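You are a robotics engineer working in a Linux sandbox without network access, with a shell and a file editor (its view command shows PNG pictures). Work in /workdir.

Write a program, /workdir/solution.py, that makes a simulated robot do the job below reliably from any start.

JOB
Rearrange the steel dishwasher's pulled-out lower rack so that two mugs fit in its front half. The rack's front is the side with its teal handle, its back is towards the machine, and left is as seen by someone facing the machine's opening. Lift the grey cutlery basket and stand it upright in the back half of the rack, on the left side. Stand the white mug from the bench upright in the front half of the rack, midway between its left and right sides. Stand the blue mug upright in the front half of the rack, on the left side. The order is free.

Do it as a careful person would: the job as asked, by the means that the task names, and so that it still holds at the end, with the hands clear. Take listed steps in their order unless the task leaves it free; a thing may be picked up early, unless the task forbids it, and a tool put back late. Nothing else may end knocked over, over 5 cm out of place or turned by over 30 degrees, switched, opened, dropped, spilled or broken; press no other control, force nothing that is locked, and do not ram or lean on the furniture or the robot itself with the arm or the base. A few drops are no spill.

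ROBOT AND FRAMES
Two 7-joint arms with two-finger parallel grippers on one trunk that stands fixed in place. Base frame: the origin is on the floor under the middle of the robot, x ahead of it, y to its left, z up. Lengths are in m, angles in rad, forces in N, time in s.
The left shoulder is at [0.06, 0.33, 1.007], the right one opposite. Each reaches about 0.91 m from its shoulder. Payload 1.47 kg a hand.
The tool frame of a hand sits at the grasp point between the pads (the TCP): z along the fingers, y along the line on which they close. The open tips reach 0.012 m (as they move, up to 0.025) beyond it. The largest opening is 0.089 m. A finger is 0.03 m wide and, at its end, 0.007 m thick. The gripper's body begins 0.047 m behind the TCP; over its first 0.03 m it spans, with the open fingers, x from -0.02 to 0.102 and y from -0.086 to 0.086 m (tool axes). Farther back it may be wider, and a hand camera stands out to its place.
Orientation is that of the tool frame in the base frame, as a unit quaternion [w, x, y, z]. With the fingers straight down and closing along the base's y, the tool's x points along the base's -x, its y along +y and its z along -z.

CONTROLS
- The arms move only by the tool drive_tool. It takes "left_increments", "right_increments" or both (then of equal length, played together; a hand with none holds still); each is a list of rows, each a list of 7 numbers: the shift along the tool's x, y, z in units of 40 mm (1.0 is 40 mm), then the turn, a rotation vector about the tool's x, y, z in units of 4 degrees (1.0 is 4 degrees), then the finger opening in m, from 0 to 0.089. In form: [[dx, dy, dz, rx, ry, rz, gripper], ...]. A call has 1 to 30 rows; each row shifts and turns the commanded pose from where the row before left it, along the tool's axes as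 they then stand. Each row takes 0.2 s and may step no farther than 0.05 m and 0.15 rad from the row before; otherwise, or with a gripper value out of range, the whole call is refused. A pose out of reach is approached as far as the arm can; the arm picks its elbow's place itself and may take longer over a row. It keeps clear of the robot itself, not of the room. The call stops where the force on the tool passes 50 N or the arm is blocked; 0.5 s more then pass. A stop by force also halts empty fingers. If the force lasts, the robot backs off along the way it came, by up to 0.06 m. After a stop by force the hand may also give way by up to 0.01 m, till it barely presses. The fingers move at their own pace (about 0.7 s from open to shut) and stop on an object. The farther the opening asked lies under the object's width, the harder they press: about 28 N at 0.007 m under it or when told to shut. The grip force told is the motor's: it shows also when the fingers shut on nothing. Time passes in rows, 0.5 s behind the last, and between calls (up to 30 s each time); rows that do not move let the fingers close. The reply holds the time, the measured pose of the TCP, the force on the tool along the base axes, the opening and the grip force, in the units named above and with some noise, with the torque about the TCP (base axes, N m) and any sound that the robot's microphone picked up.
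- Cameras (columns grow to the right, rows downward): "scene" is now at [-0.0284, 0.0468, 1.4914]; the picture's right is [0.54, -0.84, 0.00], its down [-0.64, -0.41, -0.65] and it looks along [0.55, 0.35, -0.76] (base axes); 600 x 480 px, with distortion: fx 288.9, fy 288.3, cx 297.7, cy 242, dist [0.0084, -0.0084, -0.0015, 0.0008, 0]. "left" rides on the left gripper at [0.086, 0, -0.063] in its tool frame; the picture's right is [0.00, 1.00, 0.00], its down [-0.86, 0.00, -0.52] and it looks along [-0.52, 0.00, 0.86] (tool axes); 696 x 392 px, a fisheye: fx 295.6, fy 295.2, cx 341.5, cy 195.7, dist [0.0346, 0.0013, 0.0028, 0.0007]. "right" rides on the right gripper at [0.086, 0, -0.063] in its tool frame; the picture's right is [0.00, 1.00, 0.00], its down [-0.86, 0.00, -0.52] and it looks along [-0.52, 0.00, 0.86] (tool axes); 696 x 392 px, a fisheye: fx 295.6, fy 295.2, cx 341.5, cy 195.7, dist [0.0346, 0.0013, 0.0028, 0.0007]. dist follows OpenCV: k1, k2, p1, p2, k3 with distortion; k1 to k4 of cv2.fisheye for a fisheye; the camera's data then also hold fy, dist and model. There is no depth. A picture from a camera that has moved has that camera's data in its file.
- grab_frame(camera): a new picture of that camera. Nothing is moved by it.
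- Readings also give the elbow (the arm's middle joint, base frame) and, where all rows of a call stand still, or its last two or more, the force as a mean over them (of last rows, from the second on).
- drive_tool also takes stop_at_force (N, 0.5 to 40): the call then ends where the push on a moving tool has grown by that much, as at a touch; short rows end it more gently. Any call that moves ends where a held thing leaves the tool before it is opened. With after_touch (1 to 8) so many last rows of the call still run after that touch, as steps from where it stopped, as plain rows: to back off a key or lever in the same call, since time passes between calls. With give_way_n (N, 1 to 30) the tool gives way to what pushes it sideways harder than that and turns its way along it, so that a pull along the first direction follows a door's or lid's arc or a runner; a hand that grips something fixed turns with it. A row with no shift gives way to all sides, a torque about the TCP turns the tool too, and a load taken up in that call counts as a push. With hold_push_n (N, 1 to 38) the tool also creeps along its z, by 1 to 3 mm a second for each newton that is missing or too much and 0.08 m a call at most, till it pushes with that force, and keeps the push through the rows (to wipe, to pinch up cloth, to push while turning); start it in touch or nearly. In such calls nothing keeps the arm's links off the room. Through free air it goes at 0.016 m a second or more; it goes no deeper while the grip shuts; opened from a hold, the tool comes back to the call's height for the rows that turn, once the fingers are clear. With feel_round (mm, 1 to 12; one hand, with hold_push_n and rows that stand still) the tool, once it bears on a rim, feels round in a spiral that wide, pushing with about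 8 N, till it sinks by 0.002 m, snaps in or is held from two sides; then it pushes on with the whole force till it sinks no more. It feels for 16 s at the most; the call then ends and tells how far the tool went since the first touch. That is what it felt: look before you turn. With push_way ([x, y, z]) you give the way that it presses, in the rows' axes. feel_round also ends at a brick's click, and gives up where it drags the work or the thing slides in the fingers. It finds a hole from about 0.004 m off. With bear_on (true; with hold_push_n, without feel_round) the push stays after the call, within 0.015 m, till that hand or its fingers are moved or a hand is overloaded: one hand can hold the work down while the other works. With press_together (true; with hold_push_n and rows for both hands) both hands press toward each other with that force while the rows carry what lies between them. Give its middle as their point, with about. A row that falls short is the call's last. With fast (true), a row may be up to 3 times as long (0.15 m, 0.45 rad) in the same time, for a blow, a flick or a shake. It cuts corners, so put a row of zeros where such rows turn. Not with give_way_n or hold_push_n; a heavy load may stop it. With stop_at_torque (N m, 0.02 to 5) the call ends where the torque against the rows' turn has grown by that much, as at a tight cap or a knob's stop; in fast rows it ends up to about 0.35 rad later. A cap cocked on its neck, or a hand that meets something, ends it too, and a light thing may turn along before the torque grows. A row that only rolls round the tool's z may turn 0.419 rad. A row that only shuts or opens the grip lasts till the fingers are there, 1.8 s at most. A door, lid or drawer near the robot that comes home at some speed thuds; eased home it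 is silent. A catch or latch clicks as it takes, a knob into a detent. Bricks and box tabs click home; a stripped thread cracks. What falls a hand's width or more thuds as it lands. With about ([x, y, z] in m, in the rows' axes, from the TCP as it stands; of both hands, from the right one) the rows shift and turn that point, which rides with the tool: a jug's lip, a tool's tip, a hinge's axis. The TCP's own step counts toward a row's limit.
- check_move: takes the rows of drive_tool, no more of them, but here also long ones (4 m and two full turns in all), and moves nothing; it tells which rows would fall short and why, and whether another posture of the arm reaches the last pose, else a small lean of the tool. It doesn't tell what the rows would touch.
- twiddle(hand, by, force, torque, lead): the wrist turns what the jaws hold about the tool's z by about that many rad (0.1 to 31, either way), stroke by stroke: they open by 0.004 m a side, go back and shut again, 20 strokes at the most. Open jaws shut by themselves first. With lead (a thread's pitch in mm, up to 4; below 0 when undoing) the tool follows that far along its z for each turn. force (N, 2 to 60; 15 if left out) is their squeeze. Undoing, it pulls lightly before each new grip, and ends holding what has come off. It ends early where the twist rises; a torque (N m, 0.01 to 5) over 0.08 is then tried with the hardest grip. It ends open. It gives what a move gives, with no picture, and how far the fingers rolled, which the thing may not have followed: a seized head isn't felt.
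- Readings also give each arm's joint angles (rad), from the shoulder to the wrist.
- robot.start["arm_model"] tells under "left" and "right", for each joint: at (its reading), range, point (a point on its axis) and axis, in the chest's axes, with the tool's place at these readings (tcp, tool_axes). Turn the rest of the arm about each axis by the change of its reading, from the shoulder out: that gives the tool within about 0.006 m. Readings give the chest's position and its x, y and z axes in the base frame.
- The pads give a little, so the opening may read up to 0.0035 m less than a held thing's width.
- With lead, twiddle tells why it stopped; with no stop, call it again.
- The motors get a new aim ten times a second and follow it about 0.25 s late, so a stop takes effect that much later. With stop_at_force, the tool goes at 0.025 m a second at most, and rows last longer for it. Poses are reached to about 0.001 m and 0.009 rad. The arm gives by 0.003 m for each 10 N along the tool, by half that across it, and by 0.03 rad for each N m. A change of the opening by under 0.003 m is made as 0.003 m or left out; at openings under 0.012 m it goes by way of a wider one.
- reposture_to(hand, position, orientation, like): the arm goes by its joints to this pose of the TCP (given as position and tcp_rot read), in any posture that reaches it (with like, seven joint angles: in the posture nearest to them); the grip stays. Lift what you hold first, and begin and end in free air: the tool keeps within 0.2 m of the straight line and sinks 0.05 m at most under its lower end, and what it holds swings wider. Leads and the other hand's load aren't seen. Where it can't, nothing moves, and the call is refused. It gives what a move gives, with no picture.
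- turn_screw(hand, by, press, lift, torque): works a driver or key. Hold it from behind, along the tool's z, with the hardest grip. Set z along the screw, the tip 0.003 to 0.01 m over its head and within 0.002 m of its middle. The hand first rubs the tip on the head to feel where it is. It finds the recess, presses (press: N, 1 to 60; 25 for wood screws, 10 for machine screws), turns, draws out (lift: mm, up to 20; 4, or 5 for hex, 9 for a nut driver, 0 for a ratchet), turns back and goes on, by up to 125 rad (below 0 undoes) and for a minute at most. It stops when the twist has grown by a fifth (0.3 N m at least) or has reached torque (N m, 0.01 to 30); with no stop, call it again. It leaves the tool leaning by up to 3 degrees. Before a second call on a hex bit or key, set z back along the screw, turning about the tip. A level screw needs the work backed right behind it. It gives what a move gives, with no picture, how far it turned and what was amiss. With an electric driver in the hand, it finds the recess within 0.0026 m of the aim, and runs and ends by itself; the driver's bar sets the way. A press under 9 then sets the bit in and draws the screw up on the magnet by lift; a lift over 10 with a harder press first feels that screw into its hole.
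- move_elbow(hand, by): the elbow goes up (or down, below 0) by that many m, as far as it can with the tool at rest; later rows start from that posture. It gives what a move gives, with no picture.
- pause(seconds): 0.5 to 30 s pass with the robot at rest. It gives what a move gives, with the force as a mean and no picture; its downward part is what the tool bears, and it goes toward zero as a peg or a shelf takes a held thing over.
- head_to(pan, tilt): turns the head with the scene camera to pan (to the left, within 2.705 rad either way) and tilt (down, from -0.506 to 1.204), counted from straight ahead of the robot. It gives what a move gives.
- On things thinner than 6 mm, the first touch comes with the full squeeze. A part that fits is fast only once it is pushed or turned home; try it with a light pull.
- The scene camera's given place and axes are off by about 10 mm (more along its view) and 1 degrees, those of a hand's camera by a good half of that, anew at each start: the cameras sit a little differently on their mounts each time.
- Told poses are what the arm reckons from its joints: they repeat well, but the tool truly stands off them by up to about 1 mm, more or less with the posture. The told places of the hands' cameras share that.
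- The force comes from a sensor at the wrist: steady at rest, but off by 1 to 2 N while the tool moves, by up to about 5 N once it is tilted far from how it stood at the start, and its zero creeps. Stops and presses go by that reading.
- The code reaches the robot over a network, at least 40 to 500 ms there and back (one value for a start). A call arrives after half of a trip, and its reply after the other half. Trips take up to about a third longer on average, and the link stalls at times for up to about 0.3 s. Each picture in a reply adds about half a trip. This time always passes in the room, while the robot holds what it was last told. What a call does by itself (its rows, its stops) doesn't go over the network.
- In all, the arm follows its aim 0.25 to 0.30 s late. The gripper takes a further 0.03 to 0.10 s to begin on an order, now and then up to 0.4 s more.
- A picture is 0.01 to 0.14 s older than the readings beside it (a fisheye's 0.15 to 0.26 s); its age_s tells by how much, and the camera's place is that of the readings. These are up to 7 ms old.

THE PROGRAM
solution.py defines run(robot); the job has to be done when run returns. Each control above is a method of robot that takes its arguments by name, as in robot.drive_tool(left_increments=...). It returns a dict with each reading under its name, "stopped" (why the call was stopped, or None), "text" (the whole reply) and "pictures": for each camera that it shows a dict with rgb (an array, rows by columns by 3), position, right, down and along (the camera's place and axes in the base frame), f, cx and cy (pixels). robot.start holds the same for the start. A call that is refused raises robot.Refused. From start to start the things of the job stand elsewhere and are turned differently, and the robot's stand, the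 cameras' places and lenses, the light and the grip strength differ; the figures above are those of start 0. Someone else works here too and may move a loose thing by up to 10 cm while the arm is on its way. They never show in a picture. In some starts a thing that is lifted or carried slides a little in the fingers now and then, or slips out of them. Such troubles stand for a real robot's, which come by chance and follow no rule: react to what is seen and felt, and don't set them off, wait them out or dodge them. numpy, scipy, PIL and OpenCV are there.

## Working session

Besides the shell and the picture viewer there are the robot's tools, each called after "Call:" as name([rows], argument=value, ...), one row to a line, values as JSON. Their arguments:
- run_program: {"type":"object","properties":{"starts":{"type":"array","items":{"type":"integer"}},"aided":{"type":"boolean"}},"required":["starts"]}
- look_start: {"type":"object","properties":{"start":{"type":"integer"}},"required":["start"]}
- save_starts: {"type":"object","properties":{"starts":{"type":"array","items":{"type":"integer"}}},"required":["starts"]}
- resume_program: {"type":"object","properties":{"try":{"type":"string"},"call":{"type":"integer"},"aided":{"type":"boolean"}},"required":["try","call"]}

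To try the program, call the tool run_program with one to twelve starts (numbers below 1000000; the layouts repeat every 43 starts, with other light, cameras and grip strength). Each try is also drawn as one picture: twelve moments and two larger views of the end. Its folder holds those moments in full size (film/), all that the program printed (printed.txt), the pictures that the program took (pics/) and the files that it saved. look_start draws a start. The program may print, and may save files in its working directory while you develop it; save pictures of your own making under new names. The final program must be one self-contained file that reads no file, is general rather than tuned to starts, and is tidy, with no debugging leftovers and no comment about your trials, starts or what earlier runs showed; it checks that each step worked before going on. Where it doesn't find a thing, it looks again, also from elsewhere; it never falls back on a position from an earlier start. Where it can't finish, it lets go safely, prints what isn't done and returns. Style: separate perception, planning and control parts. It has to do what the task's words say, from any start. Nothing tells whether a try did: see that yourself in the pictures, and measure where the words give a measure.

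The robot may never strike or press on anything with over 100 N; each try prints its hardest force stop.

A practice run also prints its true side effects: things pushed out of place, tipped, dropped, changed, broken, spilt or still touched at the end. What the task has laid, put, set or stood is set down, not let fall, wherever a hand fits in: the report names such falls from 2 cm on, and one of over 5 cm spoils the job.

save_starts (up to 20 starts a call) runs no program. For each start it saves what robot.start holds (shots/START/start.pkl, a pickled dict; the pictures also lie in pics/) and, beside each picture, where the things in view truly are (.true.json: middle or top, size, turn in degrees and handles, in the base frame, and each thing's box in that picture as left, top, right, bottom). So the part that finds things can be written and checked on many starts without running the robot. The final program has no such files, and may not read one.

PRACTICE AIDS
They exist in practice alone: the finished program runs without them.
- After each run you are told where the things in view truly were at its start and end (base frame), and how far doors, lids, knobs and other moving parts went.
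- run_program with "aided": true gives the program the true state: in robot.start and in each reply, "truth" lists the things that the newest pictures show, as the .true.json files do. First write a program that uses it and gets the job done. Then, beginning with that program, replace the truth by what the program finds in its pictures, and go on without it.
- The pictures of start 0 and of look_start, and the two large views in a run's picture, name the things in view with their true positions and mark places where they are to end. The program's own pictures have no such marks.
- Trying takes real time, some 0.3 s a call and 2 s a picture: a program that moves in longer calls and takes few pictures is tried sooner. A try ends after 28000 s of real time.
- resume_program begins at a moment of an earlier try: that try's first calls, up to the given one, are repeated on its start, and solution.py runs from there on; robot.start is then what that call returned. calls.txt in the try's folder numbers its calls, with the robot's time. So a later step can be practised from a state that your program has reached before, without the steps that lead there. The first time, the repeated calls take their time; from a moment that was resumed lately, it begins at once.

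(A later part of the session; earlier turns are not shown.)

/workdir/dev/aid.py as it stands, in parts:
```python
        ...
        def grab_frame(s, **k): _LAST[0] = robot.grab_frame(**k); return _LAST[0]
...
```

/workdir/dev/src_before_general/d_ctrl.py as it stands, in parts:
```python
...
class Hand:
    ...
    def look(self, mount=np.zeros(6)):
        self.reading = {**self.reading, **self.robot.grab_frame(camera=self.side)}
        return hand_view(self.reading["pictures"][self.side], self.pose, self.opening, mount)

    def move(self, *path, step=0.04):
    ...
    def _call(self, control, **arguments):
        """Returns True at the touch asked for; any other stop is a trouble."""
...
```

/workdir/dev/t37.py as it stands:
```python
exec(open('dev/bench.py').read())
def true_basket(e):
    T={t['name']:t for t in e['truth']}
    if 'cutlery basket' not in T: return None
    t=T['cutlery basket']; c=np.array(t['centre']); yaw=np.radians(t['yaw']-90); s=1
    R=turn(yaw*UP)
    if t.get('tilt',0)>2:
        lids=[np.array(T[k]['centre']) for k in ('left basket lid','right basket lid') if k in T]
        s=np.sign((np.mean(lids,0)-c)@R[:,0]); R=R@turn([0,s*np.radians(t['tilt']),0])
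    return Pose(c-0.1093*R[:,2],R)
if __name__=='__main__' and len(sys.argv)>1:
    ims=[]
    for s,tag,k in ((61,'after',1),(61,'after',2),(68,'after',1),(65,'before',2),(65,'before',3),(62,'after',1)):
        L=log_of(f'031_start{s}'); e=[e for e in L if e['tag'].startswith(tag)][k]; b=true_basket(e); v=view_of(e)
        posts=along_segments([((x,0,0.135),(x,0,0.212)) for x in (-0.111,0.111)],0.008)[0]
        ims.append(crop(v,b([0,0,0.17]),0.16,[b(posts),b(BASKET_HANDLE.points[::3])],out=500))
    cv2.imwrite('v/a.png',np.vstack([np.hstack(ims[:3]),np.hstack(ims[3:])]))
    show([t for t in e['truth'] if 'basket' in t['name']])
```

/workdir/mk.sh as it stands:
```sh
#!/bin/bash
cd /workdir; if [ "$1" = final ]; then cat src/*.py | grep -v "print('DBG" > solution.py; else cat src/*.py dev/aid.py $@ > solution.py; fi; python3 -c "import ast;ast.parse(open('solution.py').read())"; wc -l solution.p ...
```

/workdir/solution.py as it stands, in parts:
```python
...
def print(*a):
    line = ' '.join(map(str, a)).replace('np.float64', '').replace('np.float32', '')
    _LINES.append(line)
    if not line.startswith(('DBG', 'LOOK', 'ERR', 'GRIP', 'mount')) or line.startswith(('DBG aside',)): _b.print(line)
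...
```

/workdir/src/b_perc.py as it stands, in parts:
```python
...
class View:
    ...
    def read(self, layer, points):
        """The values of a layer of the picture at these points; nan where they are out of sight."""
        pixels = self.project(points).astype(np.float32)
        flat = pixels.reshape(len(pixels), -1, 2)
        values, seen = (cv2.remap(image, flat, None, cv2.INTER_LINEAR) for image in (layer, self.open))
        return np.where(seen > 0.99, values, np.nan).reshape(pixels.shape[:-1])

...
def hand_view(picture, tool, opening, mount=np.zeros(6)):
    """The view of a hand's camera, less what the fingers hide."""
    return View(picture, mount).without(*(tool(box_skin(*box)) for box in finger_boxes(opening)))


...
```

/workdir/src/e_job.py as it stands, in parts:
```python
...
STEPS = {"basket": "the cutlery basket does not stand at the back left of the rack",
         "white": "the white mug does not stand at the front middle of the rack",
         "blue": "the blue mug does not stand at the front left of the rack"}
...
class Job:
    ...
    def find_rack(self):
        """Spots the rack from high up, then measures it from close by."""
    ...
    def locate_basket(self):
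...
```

Call:
run_program(starts=[61,75,73], aided=true)

```text
start 61: the program ran to its end; ended at 78 s after 66 calls; force stops 0; side effects: none; picture: runs/036_start61/film.png
truly, at the start (base frame, m): cutlery basket middle [0.414, 0.754, 0.946], turned 75.0 degrees; lower rack back left spot top [0.173, 0.628, 0.837], turned 75.0 degrees; mug middle [0.422, 0.345, 0.757], turned -45.0 degrees; mug middle [0.421, 0.151, 0.757], turned -171.0 degrees; lower rack front left spot top [0.367, 0.577, 0.837], turned 75.0 degrees; left basket lid middle [0.401, 0.707, 0.965], turned to -0.0 degrees (shut 0.0, open 86.0); right basket lid middle [0.426, 0.801, 0.965], turned to -0.0 degrees (shut 0.0, open 86.0); steel dishwasher lower rack middle [0.357, 0.74, 0.88], slid to 0.525 (shut 0.0, open 0.525); steel dishwasher upper rack middle [-0.155, 0.826, 1.185], slid to 0.0 (shut 0.0, open 0.44); front cup shelf middle [-0.026, 1.011, 1.246], turned to -0.0 degrees (shut 0.0, open 95.0); used tumbler middle [0.565, 0.182, 0.756], turned 90.0 degrees
truly, at the end (base frame, m): cutlery basket middle [0.414, 0.754, 0.946], turned 75.0 degrees; lower rack back left spot top [0.173, 0.628, 0.837], turned 75.0 degrees; mug middle [0.422, 0.345, 0.757], turned -45.0 degrees; lower rack front middle spot top [0.406, 0.727, 0.837], turned 75.0 degrees; mug middle [0.421, 0.151, 0.757], turned -171.0 degrees; lower rack front left spot top [0.367, 0.577, 0.837], turned 75.0 degrees; left basket lid middle [0.401, 0.707, 0.965], turned to -0.0 degrees (shut 0.0, open 86.0); steel dishwasher cover release key middle [0.597, 0.585, 0.812], slid to -0.0 (shut 0.0, open 0.002); right basket lid middle [0.426, 0.801, 0.965], turned to -0.0 degrees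 (shut 0.0, open 86.0); steel dishwasher lower rack middle [0.357, 0.74, 0.88], slid to 0.525 (shut 0.0, open 0.525); steel dishwasher tablet cover middle [0.627, 0.697, 0.814], slid to 0.066 (shut 0.0, open 0.066)
truly, parts that move: left basket lid turns from 0 (shut) to 86 (open) degrees: -0 at the start, -0 to -0 on the way, -0 at the end; right basket lid turns from 0 (shut) to 86 (open) degrees: -0 at the start, -0 to -0 on the way, -0 at the end; steel dishwasher lower rack slides from 0 (shut) to 525 (open) mm: 525 at the start, 525 to 525 on the way, 525 at the end; steel dishwasher upper rack slides from 0 (shut) to 440 (open) mm: 0 at the start, 0 to 0 on the way, 0 at the end; front cup shelf turns from 0 (shut) to 95 (open) degrees: -0 at the start, -0 to -0 on the way, -0 at the end; steel dishwasher cover release key slides from 0 (shut) to 2 (open) mm: -0 at the start, -0 to -0 on the way, -0 at the end; steel dishwasher tablet cover slides from 0 (shut) to 66 (open) mm: 66 at the start, 66 to 66 on the way, 66 at the end; steel dishwasher door turns from 0 (shut) to 90 (open) degrees: 90 at the start, 90 to 90 on the way, 90 at the end
T 0.0 0.0 pose mm [(0.0), (0.0), (0.0)] px [ 0.11 -0.03] [ 0.03 -0.01]
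T 0.0 0.0 pose mm [(0.0), (0.0), (0.0)] px [ 0.15 -0.34] [0.05 0.17]
T 0.0 0.0 pose mm [(0.0), (0.0), (0.0)] px [0.23 0.11] [ 0.14 -0.03]
T 0.0 0.0 pose mm [(0.0), (0.0), (0.0)] px [-0.01  0.02] [-0.04  0.03]
T 0.0 0.0 pose mm [(0.0), (0.0), (0.0)] px [-0.5   0.21] [0.08 0.  ]
T 0.0 0.0 pose mm [(0.0), (0.0), (0.0)] px [0.2  0.26] [ 0.04 -0.02]
T 0.0 0.0 pose mm [(0.0), (0.0), (0.0)] px [-0.22 -0.65] [-0.08 -0.02]
T 0.0 0.0 pose mm [(0.0), (0.0), (0.0)] px [0.65 0.22] [-0.03  0.02]

start 75: the program ran to its end; ended at 65 s after 56 calls; force stops 0; side effects: none; picture: runs/036_start75/film.png
truly, at the start (base frame, m): cutlery basket middle [0.464, 0.804, 0.946], turned 75.0 degrees; lower rack back left spot top [0.223, 0.678, 0.837], turned 75.0 degrees; mug middle [0.478, 0.37, 0.757], turned -133.0 degrees; lower rack front middle spot top [0.456, 0.777, 0.837], turned 75.0 degrees; mug middle [0.531, 0.189, 0.757], turned 113.0 degrees; lower rack front left spot top [0.417, 0.627, 0.837], turned 75.0 degrees; left basket lid middle [0.451, 0.757, 0.965], turned to -0.0 degrees (shut 0.0, open 86.0); right basket lid middle [0.476, 0.851, 0.965], turned to -0.0 degrees (shut 0.0, open 86.0); steel dishwasher lower rack middle [0.407, 0.79, 0.88], slid to 0.525 (shut 0.0, open 0.525); steel dishwasher upper rack middle [-0.105, 0.876, 1.185], slid to 0.0 (shut 0.0, open 0.44); steel dishwasher door middle [0.434, 0.783, 0.764], turned to 90.0 degrees (shut 0.0, open 90.0); steel dishwasher salt cap middle [-0.017, 0.727, 0.778], turned 90.0 degrees
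truly, at the end (base frame, m): cutlery basket middle [0.464, 0.804, 0.946], turned 75.0 degrees; lower rack back left spot top [0.223, 0.678, 0.837], turned 75.0 degrees; mug middle [0.478, 0.37, 0.757], turned -133.0 degrees; mug middle [0.531, 0.189, 0.757], turned 113.0 degrees; lower rack front left spot top [0.417, 0.627, 0.837], turned 75.0 degrees; left basket lid middle [0.451, 0.757, 0.965], turned to -0.0 degrees (shut 0.0, open 86.0); steel dishwasher cover release key middle [0.647, 0.635, 0.812], slid to -0.0 (shut 0.0, open 0.002); used tumbler middle [0.615, 0.324, 0.756], turned 90.0 degrees; right basket lid middle [0.476, 0.851, 0.965], turned to -0.0 degrees (shut 0.0, open 86.0); steel dishwasher lower rack middle [0.407, 0.79, 0.88], slid to 0.525 (shut 0.0, open 0.525)
truly, parts that move: left basket lid turns from 0 (shut) to 86 (open) degrees: -0 at the start, -0 to -0 on the way, -0 at the end; right basket lid turns from 0 (shut) to 86 (open) degrees: -0 at the start, -0 to -0 on the way, -0 at the end; steel dishwasher lower rack slides from 0 (shut) to 525 (open) mm: 525 at the start, 525 to 525 on the way, 525 at the end; steel dishwasher upper rack slides from 0 (shut) to 440 (open) mm: 0 at the start, 0 to 0 on the way, 0 at the end; steel dishwasher door turns from 0 (shut) to 90 (open) degrees: 90 at the start, 90 to 90 on the way, 90 at the end; steel dishwasher cover release key slides from 0 (shut) to 2 (open) mm: -0 at the start, -0 to -0 on the way, -0 at the end; steel dishwasher tablet cover slides from 0 (shut) to 66 (open) mm: 66 at the start, 66 to 66 on the way, 66 at the end
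T 0.0 0.0 pose mm [(0.0), (0.0), (0.0)] px [0.15 0.04] [0.06 0.03]
T 0.0 0.0 pose mm [(0.0), (0.0), (0.0)] px [ 0.1  -1.22] [0.07 0.11]
T 0.0 0.0 pose mm [(0.0), (0.0), (0.0)] px [-0.12  0.1 ] [ 0.01 -0.07]
T 0.0 0.0 pose mm [(0.0), (0.0), (0.0)] px [ 0.19 -0.77] [0.05 0.09]
T 0.0 0.0 pose mm [(0.0), (0.0), (0.0)] px [-0.73 -0.99] [0.01 0.09]
T 0.0 0.0 pose mm [(0.0), (0.0), (0.0)] px [0.23 1.39] [0.04 0.05]
T 0.0 0.0 pose mm [(0.0), (0.0), (0.0)] px [ 0.76 -0.71] [-0.    0.04]
T 0.0 0.0 pose mm [(0.0), (0.0), (0.0)] px [ 0.75 -0.21] [0.1  0.03]

start 73: the program ran to its end; ended at 65 s after 55 calls; force stops 0; side effects: none; picture: runs/036_start73/film.png
truly, at the start (base frame, m): cutlery basket middle [0.464, 0.754, 0.946], turned 75.0 degrees; lower rack back left spot top [0.224, 0.628, 0.837], turned 75.0 degrees; mug middle [0.471, 0.239, 0.757], turned -43.0 degrees; mug middle [0.522, 0.04, 0.757], turned -35.0 degrees; lower rack front left spot top [0.417, 0.577, 0.837], turned 75.0 degrees; left basket lid middle [0.451, 0.707, 0.965], turned to -0.0 degrees (shut 0.0, open 86.0); steel dishwasher lower rack middle [0.408, 0.74, 0.88], slid to 0.525 (shut 0.0, open 0.525); right basket lid middle [0.476, 0.801, 0.965], turned to -0.0 degrees (shut 0.0, open 86.0); steel dishwasher salt cap middle [-0.017, 0.677, 0.778], turned 90.0 degrees; steel dishwasher door middle [0.434, 0.733, 0.764], turned to 90.0 degrees (shut 0.0, open 90.0); steel dishwasher filter middle [0.017, 0.844, 0.736], turned 90.0 degrees
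truly, at the end (base frame, m): cutlery basket middle [0.464, 0.754, 0.946], turned 75.0 degrees; lower rack back left spot top [0.224, 0.628, 0.837], turned 75.0 degrees; mug middle [0.471, 0.239, 0.757], turned -43.0 degrees; lower rack front middle spot top [0.457, 0.727, 0.837], turned 75.0 degrees; mug middle [0.522, 0.04, 0.757], turned -35.0 degrees; lower rack front left spot top [0.417, 0.577, 0.837], turned 75.0 degrees; left basket lid middle [0.451, 0.707, 0.965], turned to -0.0 degrees (shut 0.0, open 86.0); steel dishwasher cover release key middle [0.648, 0.585, 0.812], slid to -0.0 (shut 0.0, open 0.002); right basket lid middle [0.476, 0.801, 0.965], turned to -0.0 degrees (shut 0.0, open 86.0); steel dishwasher lower rack middle [0.408, 0.74, 0.88], slid to 0.525 (shut 0.0, open 0.525); steel dishwasher tablet cover middle [0.678, 0.697, 0.814], slid to 0.066 (shut 0.0, open 0.066)
truly, parts that move: left basket lid turns from 0 (shut) to 86 (open) degrees: -0 at the start, -0 to -0 on the way, -0 at the end; steel dishwasher lower rack slides from 0 (shut) to 525 (open) mm: 525 at the start, 525 to 525 on the way, 525 at the end; right basket lid turns from 0 (shut) to 86 (open) degrees: -0 at the start, -0 to -0 on the way, -0 at the end; steel dishwasher door turns from 0 (shut) to 90 (open) degrees: 90 at the start, 90 to 90 on the way, 90 at the end; steel dishwasher cover release key slides from 0 (shut) to 2 (open) mm: -0 at the start, -0 to -0 on the way, -0 at the end; steel dishwasher tablet cover slides from 0 (shut) to 66 (open) mm: 66 at the start, 66 to 66 on the way, 66 at the end
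T 0.0 0.0 pose mm [(0.0), (0.0), (0.0)] px [0.51 1.41] [-0.05 -0.  ]
T 0.0 0.0 pose mm [(0.0), (0.0), (0.0)] px [0.04 0.08] [0.06 0.2 ]
T 0.0 0.0 pose mm [(0.0), (0.0), (0.0)] px [0.02 0.17] [0.07 0.03]
T 0.0 0.0 pose mm [(0.0), (0.0), (0.0)] px [0.51 1.19] [0.05 0.04]
T 0.0 0.0 pose mm [(0.0), (0.0), (0.0)] px [-0.97 -1.29] [-0.78 -0.54]
T 0.0 0.0 pose mm [(0.0), (0.0), (0.0)] px [-0.1  -0.26] [-0.08 -0.01]
T 0.0 0.0 pose mm [(0.0), (0.0), (0.0)] px [ 0.66 -0.46] [-0.18 -0.  ]
T 0.0 0.0 pose mm [(0.0), (0.0), (0.0)] px [1.73 0.32] [0.21 0.02]
```

```bash
cd /workdir && python3 - <<'EOF'
p='src/d_ctrl.py'; s=open(p).read()
s=s.replace('''        self.reading = {**self.reading, **self.robot.grab_frame(camera=self.side)}
        return hand_view(self.reading["pictures"][self.side], self.pose, self.opening, mount)
''','''        """A picture is a little older than its camera's told place, so the arm settles first."""
        self._call(self.robot.pause, seconds=0.7)
        picture = self.robot.grab_frame(camera=self.side)["pictures"][self.side]
        return hand_view(picture, self.pose, self.opening, mount)
''')
open(p,'w').write(s)
EOF
cat > dev/e24.py <<'EOF'
def _do(self):
    self.find_rack(); self.locate_basket()
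Job.do = _do
STEPS.clear()
EOF
./mk.sh dev/e24.py
```

```text
1422 solution.py
```

Call:
run_program(starts=[61,75,73,44,52,89,67,93], aided=true)

```text
start 61: the program ran to its end; ended at 75 s after 56 calls; force stops 0; side effects: none; picture: runs/037_start61/film.png
truly, at the start (base frame, m): cutlery basket middle [0.414, 0.754, 0.946], turned 75.0 degrees; lower rack back left spot top [0.173, 0.628, 0.837], turned 75.0 degrees; mug middle [0.422, 0.345, 0.757], turned -45.0 degrees; mug middle [0.421, 0.151, 0.757], turned -171.0 degrees; lower rack front left spot top [0.367, 0.577, 0.837], turned 75.0 degrees; left basket lid middle [0.401, 0.707, 0.965], turned to -0.0 degrees (shut 0.0, open 86.0); right basket lid middle [0.426, 0.801, 0.965], turned to -0.0 degrees (shut 0.0, open 86.0); steel dishwasher lower rack middle [0.357, 0.74, 0.88], slid to 0.525 (shut 0.0, open 0.525); steel dishwasher upper rack middle [-0.155, 0.826, 1.185], slid to 0.0 (shut 0.0, open 0.44); front cup shelf middle [-0.026, 1.011, 1.246], turned to -0.0 degrees (shut 0.0, open 95.0); used tumbler middle [0.565, 0.182, 0.756], turned 90.0 degrees
truly, at the end (base frame, m): cutlery basket middle [0.414, 0.754, 0.946], turned 75.0 degrees; lower rack back left spot top [0.173, 0.628, 0.837], turned 75.0 degrees; mug middle [0.422, 0.345, 0.757], turned -45.0 degrees; lower rack front middle spot top [0.406, 0.727, 0.837], turned 75.0 degrees; mug middle [0.421, 0.151, 0.757], turned -171.0 degrees; lower rack front left spot top [0.367, 0.577, 0.837], turned 75.0 degrees; left basket lid middle [0.401, 0.707, 0.965], turned to -0.0 degrees (shut 0.0, open 86.0); steel dishwasher cover release key middle [0.597, 0.585, 0.812], slid to -0.0 (shut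 0.0, open 0.002); right basket lid middle [0.426, 0.801, 0.965], turned to -0.0 degrees (shut 0.0, open 86.0); steel dishwasher lower rack middle [0.357, 0.74, 0.88], slid to 0.525 (shut 0.0, open 0.525); steel dishwasher tablet cover middle [0.627, 0.697, 0.814], slid to 0.066 (shut 0.0, open 0.066)
truly, parts that move: left basket lid turns from 0 (shut) to 86 (open) degrees: -0 at the start, -0 to -0 on the way, -0 at the end; right basket lid turns from 0 (shut) to 86 (open) degrees: -0 at the start, -0 to -0 on the way, -0 at the end; steel dishwasher lower rack slides from 0 (shut) to 525 (open) mm: 525 at the start, 525 to 525 on the way, 525 at the end; steel dishwasher upper rack slides from 0 (shut) to 440 (open) mm: 0 at the start, 0 to 0 on the way, 0 at the end; front cup shelf turns from 0 (shut) to 95 (open) degrees: -0 at the start, -0 to -0 on the way, -0 at the end; steel dishwasher cover release key slides from 0 (shut) to 2 (open) mm: -0 at the start, -0 to -0 on the way, -0 at the end; steel dishwasher tablet cover slides from 0 (shut) to 66 (open) mm: 66 at the start, 66 to 66 on the way, 66 at the end; steel dishwasher door turns from 0 (shut) to 90 (open) degrees: 90 at the start, 90 to 90 on the way, 90 at the end

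start 75: the program ran to its end; ended at 67 s after 48 calls; force stops 0; side effects: none; picture: runs/037_start75/film.png
truly, at the start (base frame, m): cutlery basket middle [0.464, 0.804, 0.946], turned 75.0 degrees; lower rack back left spot top [0.223, 0.678, 0.837], turned 75.0 degrees; mug middle [0.478, 0.37, 0.757], turned -133.0 degrees; lower rack front middle spot top [0.456, 0.777, 0.837], turned 75.0 degrees; mug middle [0.531, 0.189, 0.757], turned 113.0 degrees; lower rack front left spot top [0.417, 0.627, 0.837], turned 75.0 degrees; left basket lid middle [0.451, 0.757, 0.965], turned to -0.0 degrees (shut 0.0, open 86.0); right basket lid middle [0.476, 0.851, 0.965], turned to -0.0 degrees (shut 0.0, open 86.0); steel dishwasher lower rack middle [0.407, 0.79, 0.88], slid to 0.525 (shut 0.0, open 0.525); steel dishwasher upper rack middle [-0.105, 0.876, 1.185], slid to 0.0 (shut 0.0, open 0.44); steel dishwasher door middle [0.434, 0.783, 0.764], turned to 90.0 degrees (shut 0.0, open 90.0); steel dishwasher salt cap middle [-0.017, 0.727, 0.778], turned 90.0 degrees
truly, at the end (base frame, m): cutlery basket middle [0.464, 0.804, 0.946], turned 75.0 degrees; lower rack back left spot top [0.223, 0.678, 0.837], turned 75.0 degrees; mug middle [0.478, 0.37, 0.757], turned -133.0 degrees; mug middle [0.531, 0.189, 0.757], turned 113.0 degrees; lower rack front left spot top [0.417, 0.627, 0.837], turned 75.0 degrees; left basket lid middle [0.451, 0.757, 0.965], turned to -0.0 degrees (shut 0.0, open 86.0); steel dishwasher cover release key middle [0.647, 0.635, 0.812], slid to -0.0 (shut 0.0, open 0.002); used tumbler middle [0.615, 0.324, 0.756], turned 90.0 degrees; right basket lid middle [0.476, 0.851, 0.965], turned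 to -0.0 degrees (shut 0.0, open 86.0); steel dishwasher lower rack middle [0.407, 0.79, 0.88], slid to 0.525 (shut 0.0, open 0.525)
truly, parts that move: left basket lid turns from 0 (shut) to 86 (open) degrees: -0 at the start, -0 to -0 on the way, -0 at the end; right basket lid turns from 0 (shut) to 86 (open) degrees: -0 at the start, -0 to -0 on the way, -0 at the end; steel dishwasher lower rack slides from 0 (shut) to 525 (open) mm: 525 at the start, 525 to 525 on the way, 525 at the end; steel dishwasher upper rack slides from 0 (shut) to 440 (open) mm: 0 at the start, 0 to 0 on the way, 0 at the end; steel dishwasher door turns from 0 (shut) to 90 (open) degrees: 90 at the start, 90 to 90 on the way, 90 at the end; steel dishwasher cover release key slides from 0 (shut) to 2 (open) mm: -0 at the start, -0 to -0 on the way, -0 at the end; steel dishwasher tablet cover slides from 0 (shut) to 66 (open) mm: 66 at the start, 66 to 66 on the way, 66 at the end

start 73: the program ran to its end; ended at 61 s after 43 calls; force stops 0; side effects: none; picture: runs/037_start73/film.png
truly, at the start (base frame, m): cutlery basket middle [0.464, 0.754, 0.946], turned 75.0 degrees; lower rack back left spot top [0.224, 0.628, 0.837], turned 75.0 degrees; mug middle [0.471, 0.239, 0.757], turned -43.0 degrees; mug middle [0.522, 0.04, 0.757], turned -35.0 degrees; lower rack front left spot top [0.417, 0.577, 0.837], turned 75.0 degrees; left basket lid middle [0.451, 0.707, 0.965], turned to -0.0 degrees (shut 0.0, open 86.0); steel dishwasher lower rack middle [0.408, 0.74, 0.88], slid to 0.525 (shut 0.0, open 0.525); right basket lid middle [0.476, 0.801, 0.965], turned to -0.0 degrees (shut 0.0, open 86.0); steel dishwasher salt cap middle [-0.017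, 0.677, 0.778], turned 90.0 degrees; steel dishwasher door middle [0.434, 0.733, 0.764], turned to 90.0 degrees (shut 0.0, open 90.0); steel dishwasher filter middle [0.017, 0.844, 0.736], turned 90.0 degrees
truly, at the end (base frame, m): cutlery basket middle [0.464, 0.754, 0.946], turned 75.0 degrees; lower rack back left spot top [0.224, 0.628, 0.837], turned 75.0 degrees; mug middle [0.471, 0.239, 0.757], turned -43.0 degrees; lower rack front middle spot top [0.457, 0.727, 0.837], turned 75.0 degrees; mug middle [0.522, 0.04, 0.757], turned -35.0 degrees; lower rack front left spot top [0.417, 0.577, 0.837], turned 75.0 degrees; left basket lid middle [0.451, 0.707, 0.965], turned to -0.0 degrees (shut 0.0, open 86.0); steel dishwasher cover release key middle [0.648, 0.585, 0.812], slid to -0.0 (shut 0.0, open 0.002); right basket lid middle [0.476, 0.801, 0.965], turned to -0.0 degrees (shut 0.0, open 86.0); steel dishwasher lower rack middle [0.408, 0.74, 0.88], slid to 0.525 (shut 0.0, open 0.525); steel dishwasher tablet cover middle [0.678, 0.697, 0.814], slid to 0.066 (shut 0.0, open 0.066)
truly, parts that move: left basket lid turns from 0 (shut) to 86 (open) degrees: -0 at the start, -0 to -0 on the way, -0 at the end; steel dishwasher lower rack slides from 0 (shut) to 525 (open) mm: 525 at the start, 525 to 525 on the way, 525 at the end; right basket lid turns from 0 (shut) to 86 (open) degrees: -0 at the start, -0 to -0 on the way, -0 at the end; steel dishwasher door turns from 0 (shut) to 90 (open) degrees: 90 at the start, 90 to 90 on the way, 90 at the end; steel dishwasher cover release key slides from 0 (shut) to 2 (open) mm: -0 at the start, -0 to -0 on the way, -0 at the end; steel dishwasher tablet cover slides from 0 (shut) to 66 (open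) mm: 66 at the start, 66 to 66 on the way, 66 at the end

start 44: the program ran to its end; ended at 76 s after 56 calls; force stops 0; side effects: none; picture: runs/037_start44/film.png
truly, at the start (base frame, m): cutlery basket middle [0.414, 0.754, 0.946], turned 75.0 degrees; lower rack back left spot top [0.173, 0.628, 0.837], turned 75.0 degrees; mug middle [0.44, 0.307, 0.757], turned 45.0 degrees; mug middle [0.483, 0.003, 0.757], turned 176.0 degrees; lower rack front left spot top [0.367, 0.577, 0.837], turned 75.0 degrees; left basket lid middle [0.401, 0.707, 0.965], turned to -0.0 degrees (shut 0.0, open 86.0); right basket lid middle [0.426, 0.801, 0.965], turned to -0.0 degrees (shut 0.0, open 86.0); steel dishwasher cover release key middle [0.597, 0.585, 0.812], slid to -0.0 (shut 0.0, open 0.002); steel dishwasher lower rack middle [0.357, 0.74, 0.88], slid to 0.525 (shut 0.0, open 0.525); used tumbler middle [0.565, 0.183, 0.756], turned 90.0 degrees; spoon middle [0.707, 0.003, 0.719], turned 177.0 degrees; steel dishwasher tablet cover middle [0.627, 0.697, 0.814], slid to 0.066 (shut 0.0, open 0.066); spoon middle [0.713, -0.057, 0.719], turned -178.0 degrees; teaspoon middle [0.713, 0.058, 0.717], turned -176.0 degrees; dinner plate middle [0.512, -0.255, 0.735], turned 130.0 degrees; fork middle [0.707, -0.112, 0.721], turned 178.0 degrees
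truly, at the end (base frame, m): cutlery basket middle [0.414, 0.754, 0.946], turned 75.0 degrees; lower rack back left spot top [0.173, 0.628, 0.837], turned 75.0 degrees; mug middle [0.44, 0.307, 0.757], turned 45.0 degrees; mug middle [0.483, 0.003, 0.757], turned 176.0 degrees; lower rack front left spot top [0.367, 0.577, 0.837], turned 75.0 degrees; left basket lid middle [0.401, 0.707, 0.965], turned to -0.0 degrees (shut 0.0, open 86.0); steel dishwasher cover release key middle [0.597, 0.585, 0.812], slid to -0.0 (shut 0.0, open 0.002); right basket lid middle [0.426, 0.801, 0.965], turned to -0.0 degrees (shut 0.0, open 86.0); steel dishwasher lower rack middle [0.357, 0.74, 0.88], slid to 0.525 (shut 0.0, open 0.525); steel dishwasher tablet cover middle [0.627, 0.697, 0.814], slid to 0.066 (shut 0.0, open 0.066)
truly, parts that move: left basket lid turns from 0 (shut) to 86 (open) degrees: -0 at the start, -0 to -0 on the way, -0 at the end; right basket lid turns from 0 (shut) to 86 (open) degrees: -0 at the start, -0 to -0 on the way, -0 at the end; steel dishwasher cover release key slides from 0 (shut) to 2 (open) mm: -0 at the start, -0 to -0 on the way, -0 at the end; steel dishwasher lower rack slides from 0 (shut) to 525 (open) mm: 525 at the start, 525 to 525 on the way, 525 at the end; steel dishwasher tablet cover slides from 0 (shut) to 66 (open) mm: 66 at the start, 66 to 66 on the way, 66 at the end; steel dishwasher door turns from 0 (shut) to 90 (open) degrees: 90 at the start, 90 to 90 on the way, 90 at the end

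start 52: the program ran to its end; ended at 81 s after 57 calls; force stops 0; side effects: none; picture: runs/037_start52/film.png
truly, at the start (base frame, m): cutlery basket middle [0.414, 0.754, 0.946], turned 75.0 degrees; lower rack back left spot top [0.173, 0.628, 0.837], turned 75.0 degrees; mug middle [0.434, 0.324, 0.757], turned 30.0 degrees; lower rack front middle spot top [0.406, 0.727, 0.837], turned 75.0 degrees; mug middle [0.461, 0.078, 0.757], turned -14.0 degrees; lower rack front left spot top [0.367, 0.577, 0.837], turned 75.0 degrees; left basket lid middle [0.401, 0.707, 0.965], turned to -0.0 degrees (shut 0.0, open 86.0); right basket lid middle [0.426, 0.801, 0.965], turned to -0.0 degrees (shut 0.0, open 86.0); steel dishwasher lower rack middle [0.357, 0.74, 0.88], slid to 0.525 (shut 0.0, open 0.525); steel dishwasher upper rack middle [-0.155, 0.826, 1.185], slid to 0.0 (shut 0.0, open 0.44); steel dishwasher door middle [0.384, 0.733, 0.764], turned to 90.0 degrees (shut 0.0, open 90.0)
truly, at the end (base frame, m): cutlery basket middle [0.414, 0.754, 0.946], turned 75.0 degrees; lower rack back left spot top [0.173, 0.628, 0.837], turned 75.0 degrees; mug middle [0.434, 0.324, 0.757], turned 30.0 degrees; mug middle [0.461, 0.078, 0.757], turned -14.0 degrees; lower rack front left spot top [0.367, 0.577, 0.837], turned 75.0 degrees; left basket lid middle [0.401, 0.707, 0.965], turned to -0.0 degrees (shut 0.0, open 86.0); steel dishwasher cover release key middle [0.597, 0.585, 0.812], slid to -0.0 (shut 0.0, open 0.002); right basket lid middle [0.426, 0.801, 0.965], turned to -0.0 degrees (shut 0.0, open 86.0); steel dishwasher lower rack middle [0.357, 0.74, 0.88], slid to 0.525 (shut 0.0, open 0.525); steel dishwasher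 tablet cover middle [0.627, 0.697, 0.814], slid to 0.066 (shut 0.0, open 0.066)
truly, parts that move: left basket lid turns from 0 (shut) to 86 (open) degrees: -0 at the start, -0 to -0 on the way, -0 at the end; right basket lid turns from 0 (shut) to 86 (open) degrees: -0 at the start, -0 to -0 on the way, -0 at the end; steel dishwasher lower rack slides from 0 (shut) to 525 (open) mm: 525 at the start, 525 to 525 on the way, 525 at the end; steel dishwasher upper rack slides from 0 (shut) to 440 (open) mm: 0 at the start, 0 to 0 on the way, 0 at the end; steel dishwasher door turns from 0 (shut) to 90 (open) degrees: 90 at the start, 90 to 90 on the way, 90 at the end; steel dishwasher cover release key slides from 0 (shut) to 2 (open) mm: -0 at the start, -0 to -0 on the way, -0 at the end; steel dishwasher tablet cover slides from 0 (shut) to 66 (open) mm: 66 at the start, 66 to 66 on the way, 66 at the end

start 89: the program ran to its end; ended at 72 s after 51 calls; force stops 0; side effects: none; picture: runs/037_start89/film.png
truly, at the start (base frame, m): cutlery basket middle [0.414, 0.804, 0.946], turned 75.0 degrees; lower rack back left spot top [0.173, 0.678, 0.837], turned 75.0 degrees; mug middle [0.437, 0.304, 0.757], turned -119.0 degrees; lower rack front middle spot top [0.406, 0.777, 0.837], turned 75.0 degrees; mug middle [0.48, 0.094, 0.757], turned 90.0 degrees; lower rack front left spot top [0.367, 0.627, 0.837], turned 75.0 degrees; left basket lid middle [0.401, 0.757, 0.965], turned to -0.0 degrees (shut 0.0, open 86.0); steel dishwasher lower rack middle [0.357, 0.79, 0.88], slid to 0.525 (shut 0.0, open 0.525); right basket lid middle [0.426, 0.851, 0.965], turned to -0.0 degrees (shut 0.0, open 86.0); steel dishwasher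 upper rack middle [-0.155, 0.876, 1.185], slid to 0.0 (shut 0.0, open 0.44)
truly, at the end (base frame, m): cutlery basket middle [0.414, 0.804, 0.946], turned 75.0 degrees; lower rack back left spot top [0.173, 0.678, 0.837], turned 75.0 degrees; mug middle [0.437, 0.304, 0.757], turned -119.0 degrees; mug middle [0.48, 0.094, 0.757], turned 90.0 degrees; lower rack front left spot top [0.367, 0.627, 0.837], turned 75.0 degrees; left basket lid middle [0.401, 0.757, 0.965], turned to -0.0 degrees (shut 0.0, open 86.0); steel dishwasher cover release key middle [0.597, 0.635, 0.812], slid to -0.0 (shut 0.0, open 0.002); used tumbler middle [0.565, 0.291, 0.756], turned 90.0 degrees
truly, parts that move: left basket lid turns from 0 (shut) to 86 (open) degrees: -0 at the start, -0 to -0 on the way, -0 at the end; steel dishwasher lower rack slides from 0 (shut) to 525 (open) mm: 525 at the start, 525 to 525 on the way, 525 at the end; right basket lid turns from 0 (shut) to 86 (open) degrees: -0 at the start, -0 to -0 on the way, -0 at the end; steel dishwasher upper rack slides from 0 (shut) to 440 (open) mm: 0 at the start, 0 to 0 on the way, 0 at the end; steel dishwasher cover release key slides from 0 (shut) to 2 (open) mm: -0 at the start, -0 to -0 on the way, -0 at the end; steel dishwasher tablet cover slides from 0 (shut) to 66 (open) mm: 66 at the start, 66 to 66 on the way, 66 at the end; steel dishwasher door turns from 0 (shut) to 90 (open) degrees: 90 at the start, 90 to 90 on the way, 90 at the end

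start 67: the program ran to its end; ended at 66 s after 46 calls; force stops 0; side effects: none; picture: runs/037_start67/film.png
truly, at the start (base frame, m): cutlery basket middle [0.414, 0.854, 0.946], turned 75.0 degrees; lower rack back left spot top [0.174, 0.728, 0.837], turned 75.0 degrees; mug middle [0.456, 0.454, 0.757], turned -8.0 degrees; lower rack front middle spot top [0.407, 0.827, 0.837], turned 75.0 degrees; mug middle [0.49, 0.141, 0.757], turned -29.0 degrees; lower rack front left spot top [0.367, 0.677, 0.837], turned 75.0 degrees; left basket lid middle [0.401, 0.807, 0.965], turned to -0.0 degrees (shut 0.0, open 86.0); steel dishwasher lower rack middle [0.358, 0.84, 0.88], slid to 0.525 (shut 0.0, open 0.525); right basket lid middle [0.426, 0.901, 0.965], turned to -0.0 degrees (shut 0.0, open 86.0); steel dishwasher upper rack middle [-0.155, 0.926, 1.185], slid to 0.0 (shut 0.0, open 0.44); steel dishwasher door middle [0.384, 0.833, 0.764], turned to 90.0 degrees (shut 0.0, open 90.0); steel dishwasher salt cap middle [-0.067, 0.777, 0.778], turned 90.0 degrees
truly, at the end (base frame, m): cutlery basket middle [0.414, 0.854, 0.946], turned 75.0 degrees; lower rack back left spot top [0.174, 0.728, 0.837], turned 75.0 degrees; mug middle [0.456, 0.454, 0.757], turned -8.0 degrees; mug middle [0.49, 0.141, 0.757], turned -29.0 degrees; lower rack front left spot top [0.367, 0.677, 0.837], turned 75.0 degrees; steel dishwasher cover release key middle [0.598, 0.685, 0.812], slid to -0.0 (shut 0.0, open 0.002); left basket lid middle [0.401, 0.807, 0.965], turned to -0.0 degrees (shut 0.0, open 86.0); used tumbler middle [0.565, 0.277, 0.756], turned 90.0 degrees
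truly, parts that move: left basket lid turns from 0 (shut) to 86 (open) degrees: -0 at the start, -0 to -0 on the way, -0 at the end; steel dishwasher lower rack slides from 0 (shut) to 525 (open) mm: 525 at the start, 525 to 525 on the way, 525 at the end; right basket lid turns from 0 (shut) to 86 (open) degrees: -0 at the start, -0 to -0 on the way, -0 at the end; steel dishwasher upper rack slides from 0 (shut) to 440 (open) mm: 0 at the start, 0 to 0 on the way, 0 at the end; steel dishwasher door turns from 0 (shut) to 90 (open) degrees: 90 at the start, 90 to 90 on the way, 90 at the end; steel dishwasher cover release key slides from 0 (shut) to 2 (open) mm: -0 at the start, -0 to -0 on the way, -0 at the end; steel dishwasher tablet cover slides from 0 (shut) to 66 (open) mm: 66 at the start, 66 to 66 on the way, 66 at the end

start 93: the program ran to its end; ended at 67 s after 45 calls; force stops 0; side effects: none; picture: runs/037_start93/film.png
truly, at the start (base frame, m): cutlery basket middle [0.414, 0.854, 0.946], turned 75.0 degrees; lower rack back left spot top [0.174, 0.728, 0.837], turned 75.0 degrees; mug middle [0.427, 0.287, 0.757], turned 144.0 degrees; mug middle [0.5, 0.118, 0.757], turned 90.0 degrees; lower rack front left spot top [0.367, 0.677, 0.837], turned 75.0 degrees; left basket lid middle [0.401, 0.807, 0.965], turned to -0.0 degrees (shut 0.0, open 86.0); steel dishwasher lower rack middle [0.358, 0.84, 0.88], slid to 0.525 (shut 0.0, open 0.525); right basket lid middle [0.426, 0.901, 0.965], turned to -0.0 degrees (shut 0.0, open 86.0); dinner plate middle [0.532, -0.123, 0.735], turned 130.0 degrees; steel dishwasher door middle [0.384, 0.833, 0.764], turned to 90.0 degrees (shut 0.0, open 90.0); steel dishwasher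 salt cap middle [-0.067, 0.777, 0.778], turned 90.0 degrees; dinner plate middle [0.531, -0.124, 0.729], turned 110.0 degrees; dinner plate middle [0.53, -0.125, 0.722], turned 90.0 degrees; steel dishwasher upper rack middle [-0.155, 0.926, 1.185], slid to 0.0 (shut 0.0, open 0.44)
truly, at the end (base frame, m): cutlery basket middle [0.414, 0.854, 0.946], turned 75.0 degrees; lower rack back left spot top [0.174, 0.728, 0.837], turned 75.0 degrees; mug middle [0.427, 0.287, 0.757], turned 144.0 degrees; mug middle [0.5, 0.118, 0.757], turned 90.0 degrees; lower rack front left spot top [0.367, 0.677, 0.837], turned 75.0 degrees; left basket lid middle [0.401, 0.807, 0.965], turned to -0.0 degrees (shut 0.0, open 86.0); steel dishwasher cover release key middle [0.598, 0.685, 0.812], slid to -0.0 (shut 0.0, open 0.002); used tumbler middle [0.585, 0.315, 0.756], turned 90.0 degrees
truly, parts that move: left basket lid turns from 0 (shut) to 86 (open) degrees: -0 at the start, -0 to -0 on the way, -0 at the end; steel dishwasher lower rack slides from 0 (shut) to 525 (open) mm: 525 at the start, 525 to 525 on the way, 525 at the end; right basket lid turns from 0 (shut) to 86 (open) degrees: -0 at the start, -0 to -0 on the way, -0 at the end; steel dishwasher door turns from 0 (shut) to 90 (open) degrees: 90 at the start, 90 to 90 on the way, 90 at the end; steel dishwasher upper rack slides from 0 (shut) to 440 (open) mm: 0 at the start, 0 to 0 on the way, 0 at the end; steel dishwasher cover release key slides from 0 (shut) to 2 (open) mm: -0 at the start, -0 to -0 on the way, -0 at the end; steel dishwasher tablet cover slides from 0 (shut) to 66 (open) mm: 66 at the start, 66 to 66 on the way, 66 at the end
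```

```bash
cd /workdir && export OMP_NUM_THREADS=1 OPENBLAS_NUM_THREADS=1 && grep -E "DBG (basket|survey)|ERR survey" runs/037*/all.txt | sed -e 's/runs.037_//' -e 's/.all.txt//' -e 's/[()]//g' | cut -c1-110; sed -i "s/^D=sorted.*/D=sorted(x[5:] for x in glob.glob('runs\/037*'))/; s/    if abs(r\[1\]\[3\])>0.45.*: show/    show/" dev/t54.py; python3 dev/t54.py
```

```text
start44:DBG survey [0.6, 0.47, 0.6, 0.6, 0.57, 0.32]
start44:ERR survey rack [ 0.6 -1.3  0. ] yaw 0.3 tilt 0.0 None
start44:DBG basket [0.4133 0.7527 0.8365] 0.94 0.64 [ 3.1  0.2 -1.4]
start52:DBG survey [0.58, 0.58, 0.58, 0.58, 0.5, 0.29]
start52:ERR survey rack [-0.3 -0.8  0. ] yaw 0.1 tilt 0.0 None
start52:DBG basket [0.4178 0.7602 0.8355] 0.92 0.64 [-0.1  1.2 -1.4]
start61:DBG survey [0.58, 0.48, 0.58, 0.58, 0.46, 0.32]
start61:ERR survey rack [0.7 0.2 0. ] yaw 0.1 tilt 0.0 None
start61:DBG basket [0.414  0.7555 0.8373] 0.94 0.65 [ 0.3  0.6 -2.7]
start67:DBG survey [0.52, 0.53, 0.53, 0.36, 0.51, 0.51]
start67:ERR survey rack [-0.3 -0.7  0. ] yaw 0.0 tilt 0.0 None
start67:DBG basket [0.4137 0.8575 0.8367] 0.9 0.67 [-5.2  1.6 -3.4]
start73:DBG survey [0.6, 0.59, 0.6, 0.6, 0.6, 0.6]
start73:ERR survey rack [-0.4 -1.   0. ] yaw 0.1 tilt 0.0 None
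start73:DBG basket [0.4644 0.763  0.8356] 0.92 0.67 [-4.5  0.3 -1.4]
start75:DBG survey [0.58, 0.57, 0.4, 0.4, 0.58, 0.45]
start75:ERR survey rack [ 1.  -1.7  0. ] yaw -0.0 tilt 0.0 None
start75:DBG basket [0.4682 0.8031 0.8369] 0.93 0.67 [-1.5  1.3 -2.8]
start89:DBG survey [0.57, 0.57, 0.57, 0.44, 0.34, 0.34]
start89:ERR survey rack [ 1.6 -0.4  0. ] yaw 0.1 tilt 0.0 None
start89:DBG basket [0.4173 0.8093 0.8377] 0.92 0.67 [-2.   1.6 -2.8]
start93:DBG survey [0.59, 0.59, 0.59, 0.59, 0.58, 0.55]
start93:ERR survey rack [-0.1 -1.4  0. ] yaw 0.2 tilt 0.0 None
start93:DBG basket [0.4152 0.8496 0.8407] 0.89 0.65 [ 1.   1.7 -6. ]
('plain', ([ 0.58,  0.19, -0.86,  0.12,  0.23,  0.42,  2.88,  0.19,  4.45,  1.77]), ([0.02, 0.34, 0.62, 0.1 , 3.34, 3.49, 5.24, 6.47, 5.5 , 7.03]))
('masked', ([ 0.74,  0.33, -0.73,  0.04,  0.12,  0.81,  3.04,  1.22,  4.23,  3.1 ]), ([0.02, 0.24, 0.58, 0.1 , 3.38, 3.44, 5.33, 6.53, 5.84, 6.32]))
[ 6.31  7.25  7.62 10.07 16.88]
('037_start44', ([ 0.6 , -0.1 , -1.37,  0.31, -0.03, -1.41,  7.46, -1.35,  7.48,  9.16]), ([ 0.76,  0.03, -1.13,  0.24, -0.75, -0.94,  7.73, -0.01,  8.53, 11.51]))
('037_start52', ([ 0.58, -0.12, -0.85,  0.15,  2.53,  1.16, 10.4 , -0.86,  3.29, -9.03]), ([ 0.73,  0.32, -0.37, -0.03,  0.69,  1.34, 11.  , -0.35,  6.61, -4.17]))
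('037_start61', ([ 0.58,  0.62,  0.35,  0.09,  6.76,  2.  ,  3.11, -1.  , 11.4 ,  6.55]), ([0.75, 0.67, 0.25, 0.05, 7.26, 2.76, 3.13, 0.63, 9.89, 6.56]))
('037_start67', ([ 0.53, -0.12, -0.78,  0.03, -1.64,  7.07,  4.82, 12.68,  6.52, -7.05]), ([ 0.7 ,  0.14, -0.83, -0.12, -1.01,  7.2 ,  4.51, 12.79,  4.47, -6.33]))
('037_start73', ([ 0.6 , -0.15, -1.04,  0.12, -0.59,  1.96,  2.07,  0.6 ,  2.16, -0.46]), ([ 0.75,  0.11, -0.85,  0.02, -0.91,  2.29,  2.32,  1.52,  2.39,  0.98]))
('037_start75', ([ 0.58,  0.48, -1.65, -0.03, -5.43,  0.25, -8.55, -4.24,  8.98, 10.82]), ([ 0.73,  0.3 , -1.52, -0.01, -5.57,  0.32, -8.46, -3.67,  9.02, 11.02]))
('037_start89', ([  0.57,   0.7 ,  -0.18,   0.07,  -1.46,  -5.87,   3.37, -10.63,  -7.9 ,   6.36]), ([ 0.74,  0.74, -0.08,  0.06, -0.82, -5.61,  3.56, -9.87, -9.45,  6.31]))
('037_start93', ([ 0.59,  0.24, -1.39,  0.19,  1.69, -1.79,  0.34,  6.29,  3.65, -2.18]), ([ 0.74,  0.32, -1.35,  0.1 ,  2.02, -0.88,  0.5 ,  8.72,  2.35, -1.1 ]))
```

```bash
cd /workdir && ./mk.sh final && awk 'length>119{print FILENAME": "FNR": "length}' solution.py; grep -nE "DBG|truth|open\(|pickle|import " solution.py; python3 -m pyflakes solution.py 2>&1 | head; python3 - <<'EOF'
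import ast,re,collections
s=open('/workdir/solution.py').read(); t=ast.parse(s)
names=[]
for n in ast.walk(t):
    if isinstance(n,(ast.FunctionDef,ast.ClassDef)): names.append(n.name)
    if isinstance(n,ast.Name) and isinstance(n.ctx,ast.Store): names.append(n.id)
    if isinstance(n,ast.Attribute) and isinstance(n.ctx,ast.Store): names.append(n.attr)
    if isinstance(n,ast.arg): names.append(n.arg)
print([n for n in set(names) if len(re.findall(r'\b'+n+r'\b',s))<2])
for f in ast.walk(t):
    if isinstance(f,ast.FunctionDef):
        st={n.id for n in ast.walk(f) if isinstance(n,ast.Name) and isinstance(n.ctx,ast.Store)}|{a.arg for a in f.args.args}
        ld={n.id for n in ast.walk(f) if isinstance(n,ast.Name) and isinstance(n.ctx,ast.Load)}
        u=st-ld-{'_','self'}
        if u: print(f.name,u)
EOF
cp -r src dev/src_v2
```

```text
1343 solution.py
6:from copy import copy
7:from dataclasses import dataclass
8:from itertools import combinations, product
9:from typing import Callable
11:import cv2
12:import numpy as np
13:from scipy.ndimage import gaussian_filter1d, maximum_filter
14:from scipy.optimize import least_squares
15:from scipy.spatial.transform import Rotation
python3.13: No module named pyflakes
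['__call__', '__matmul__']
```

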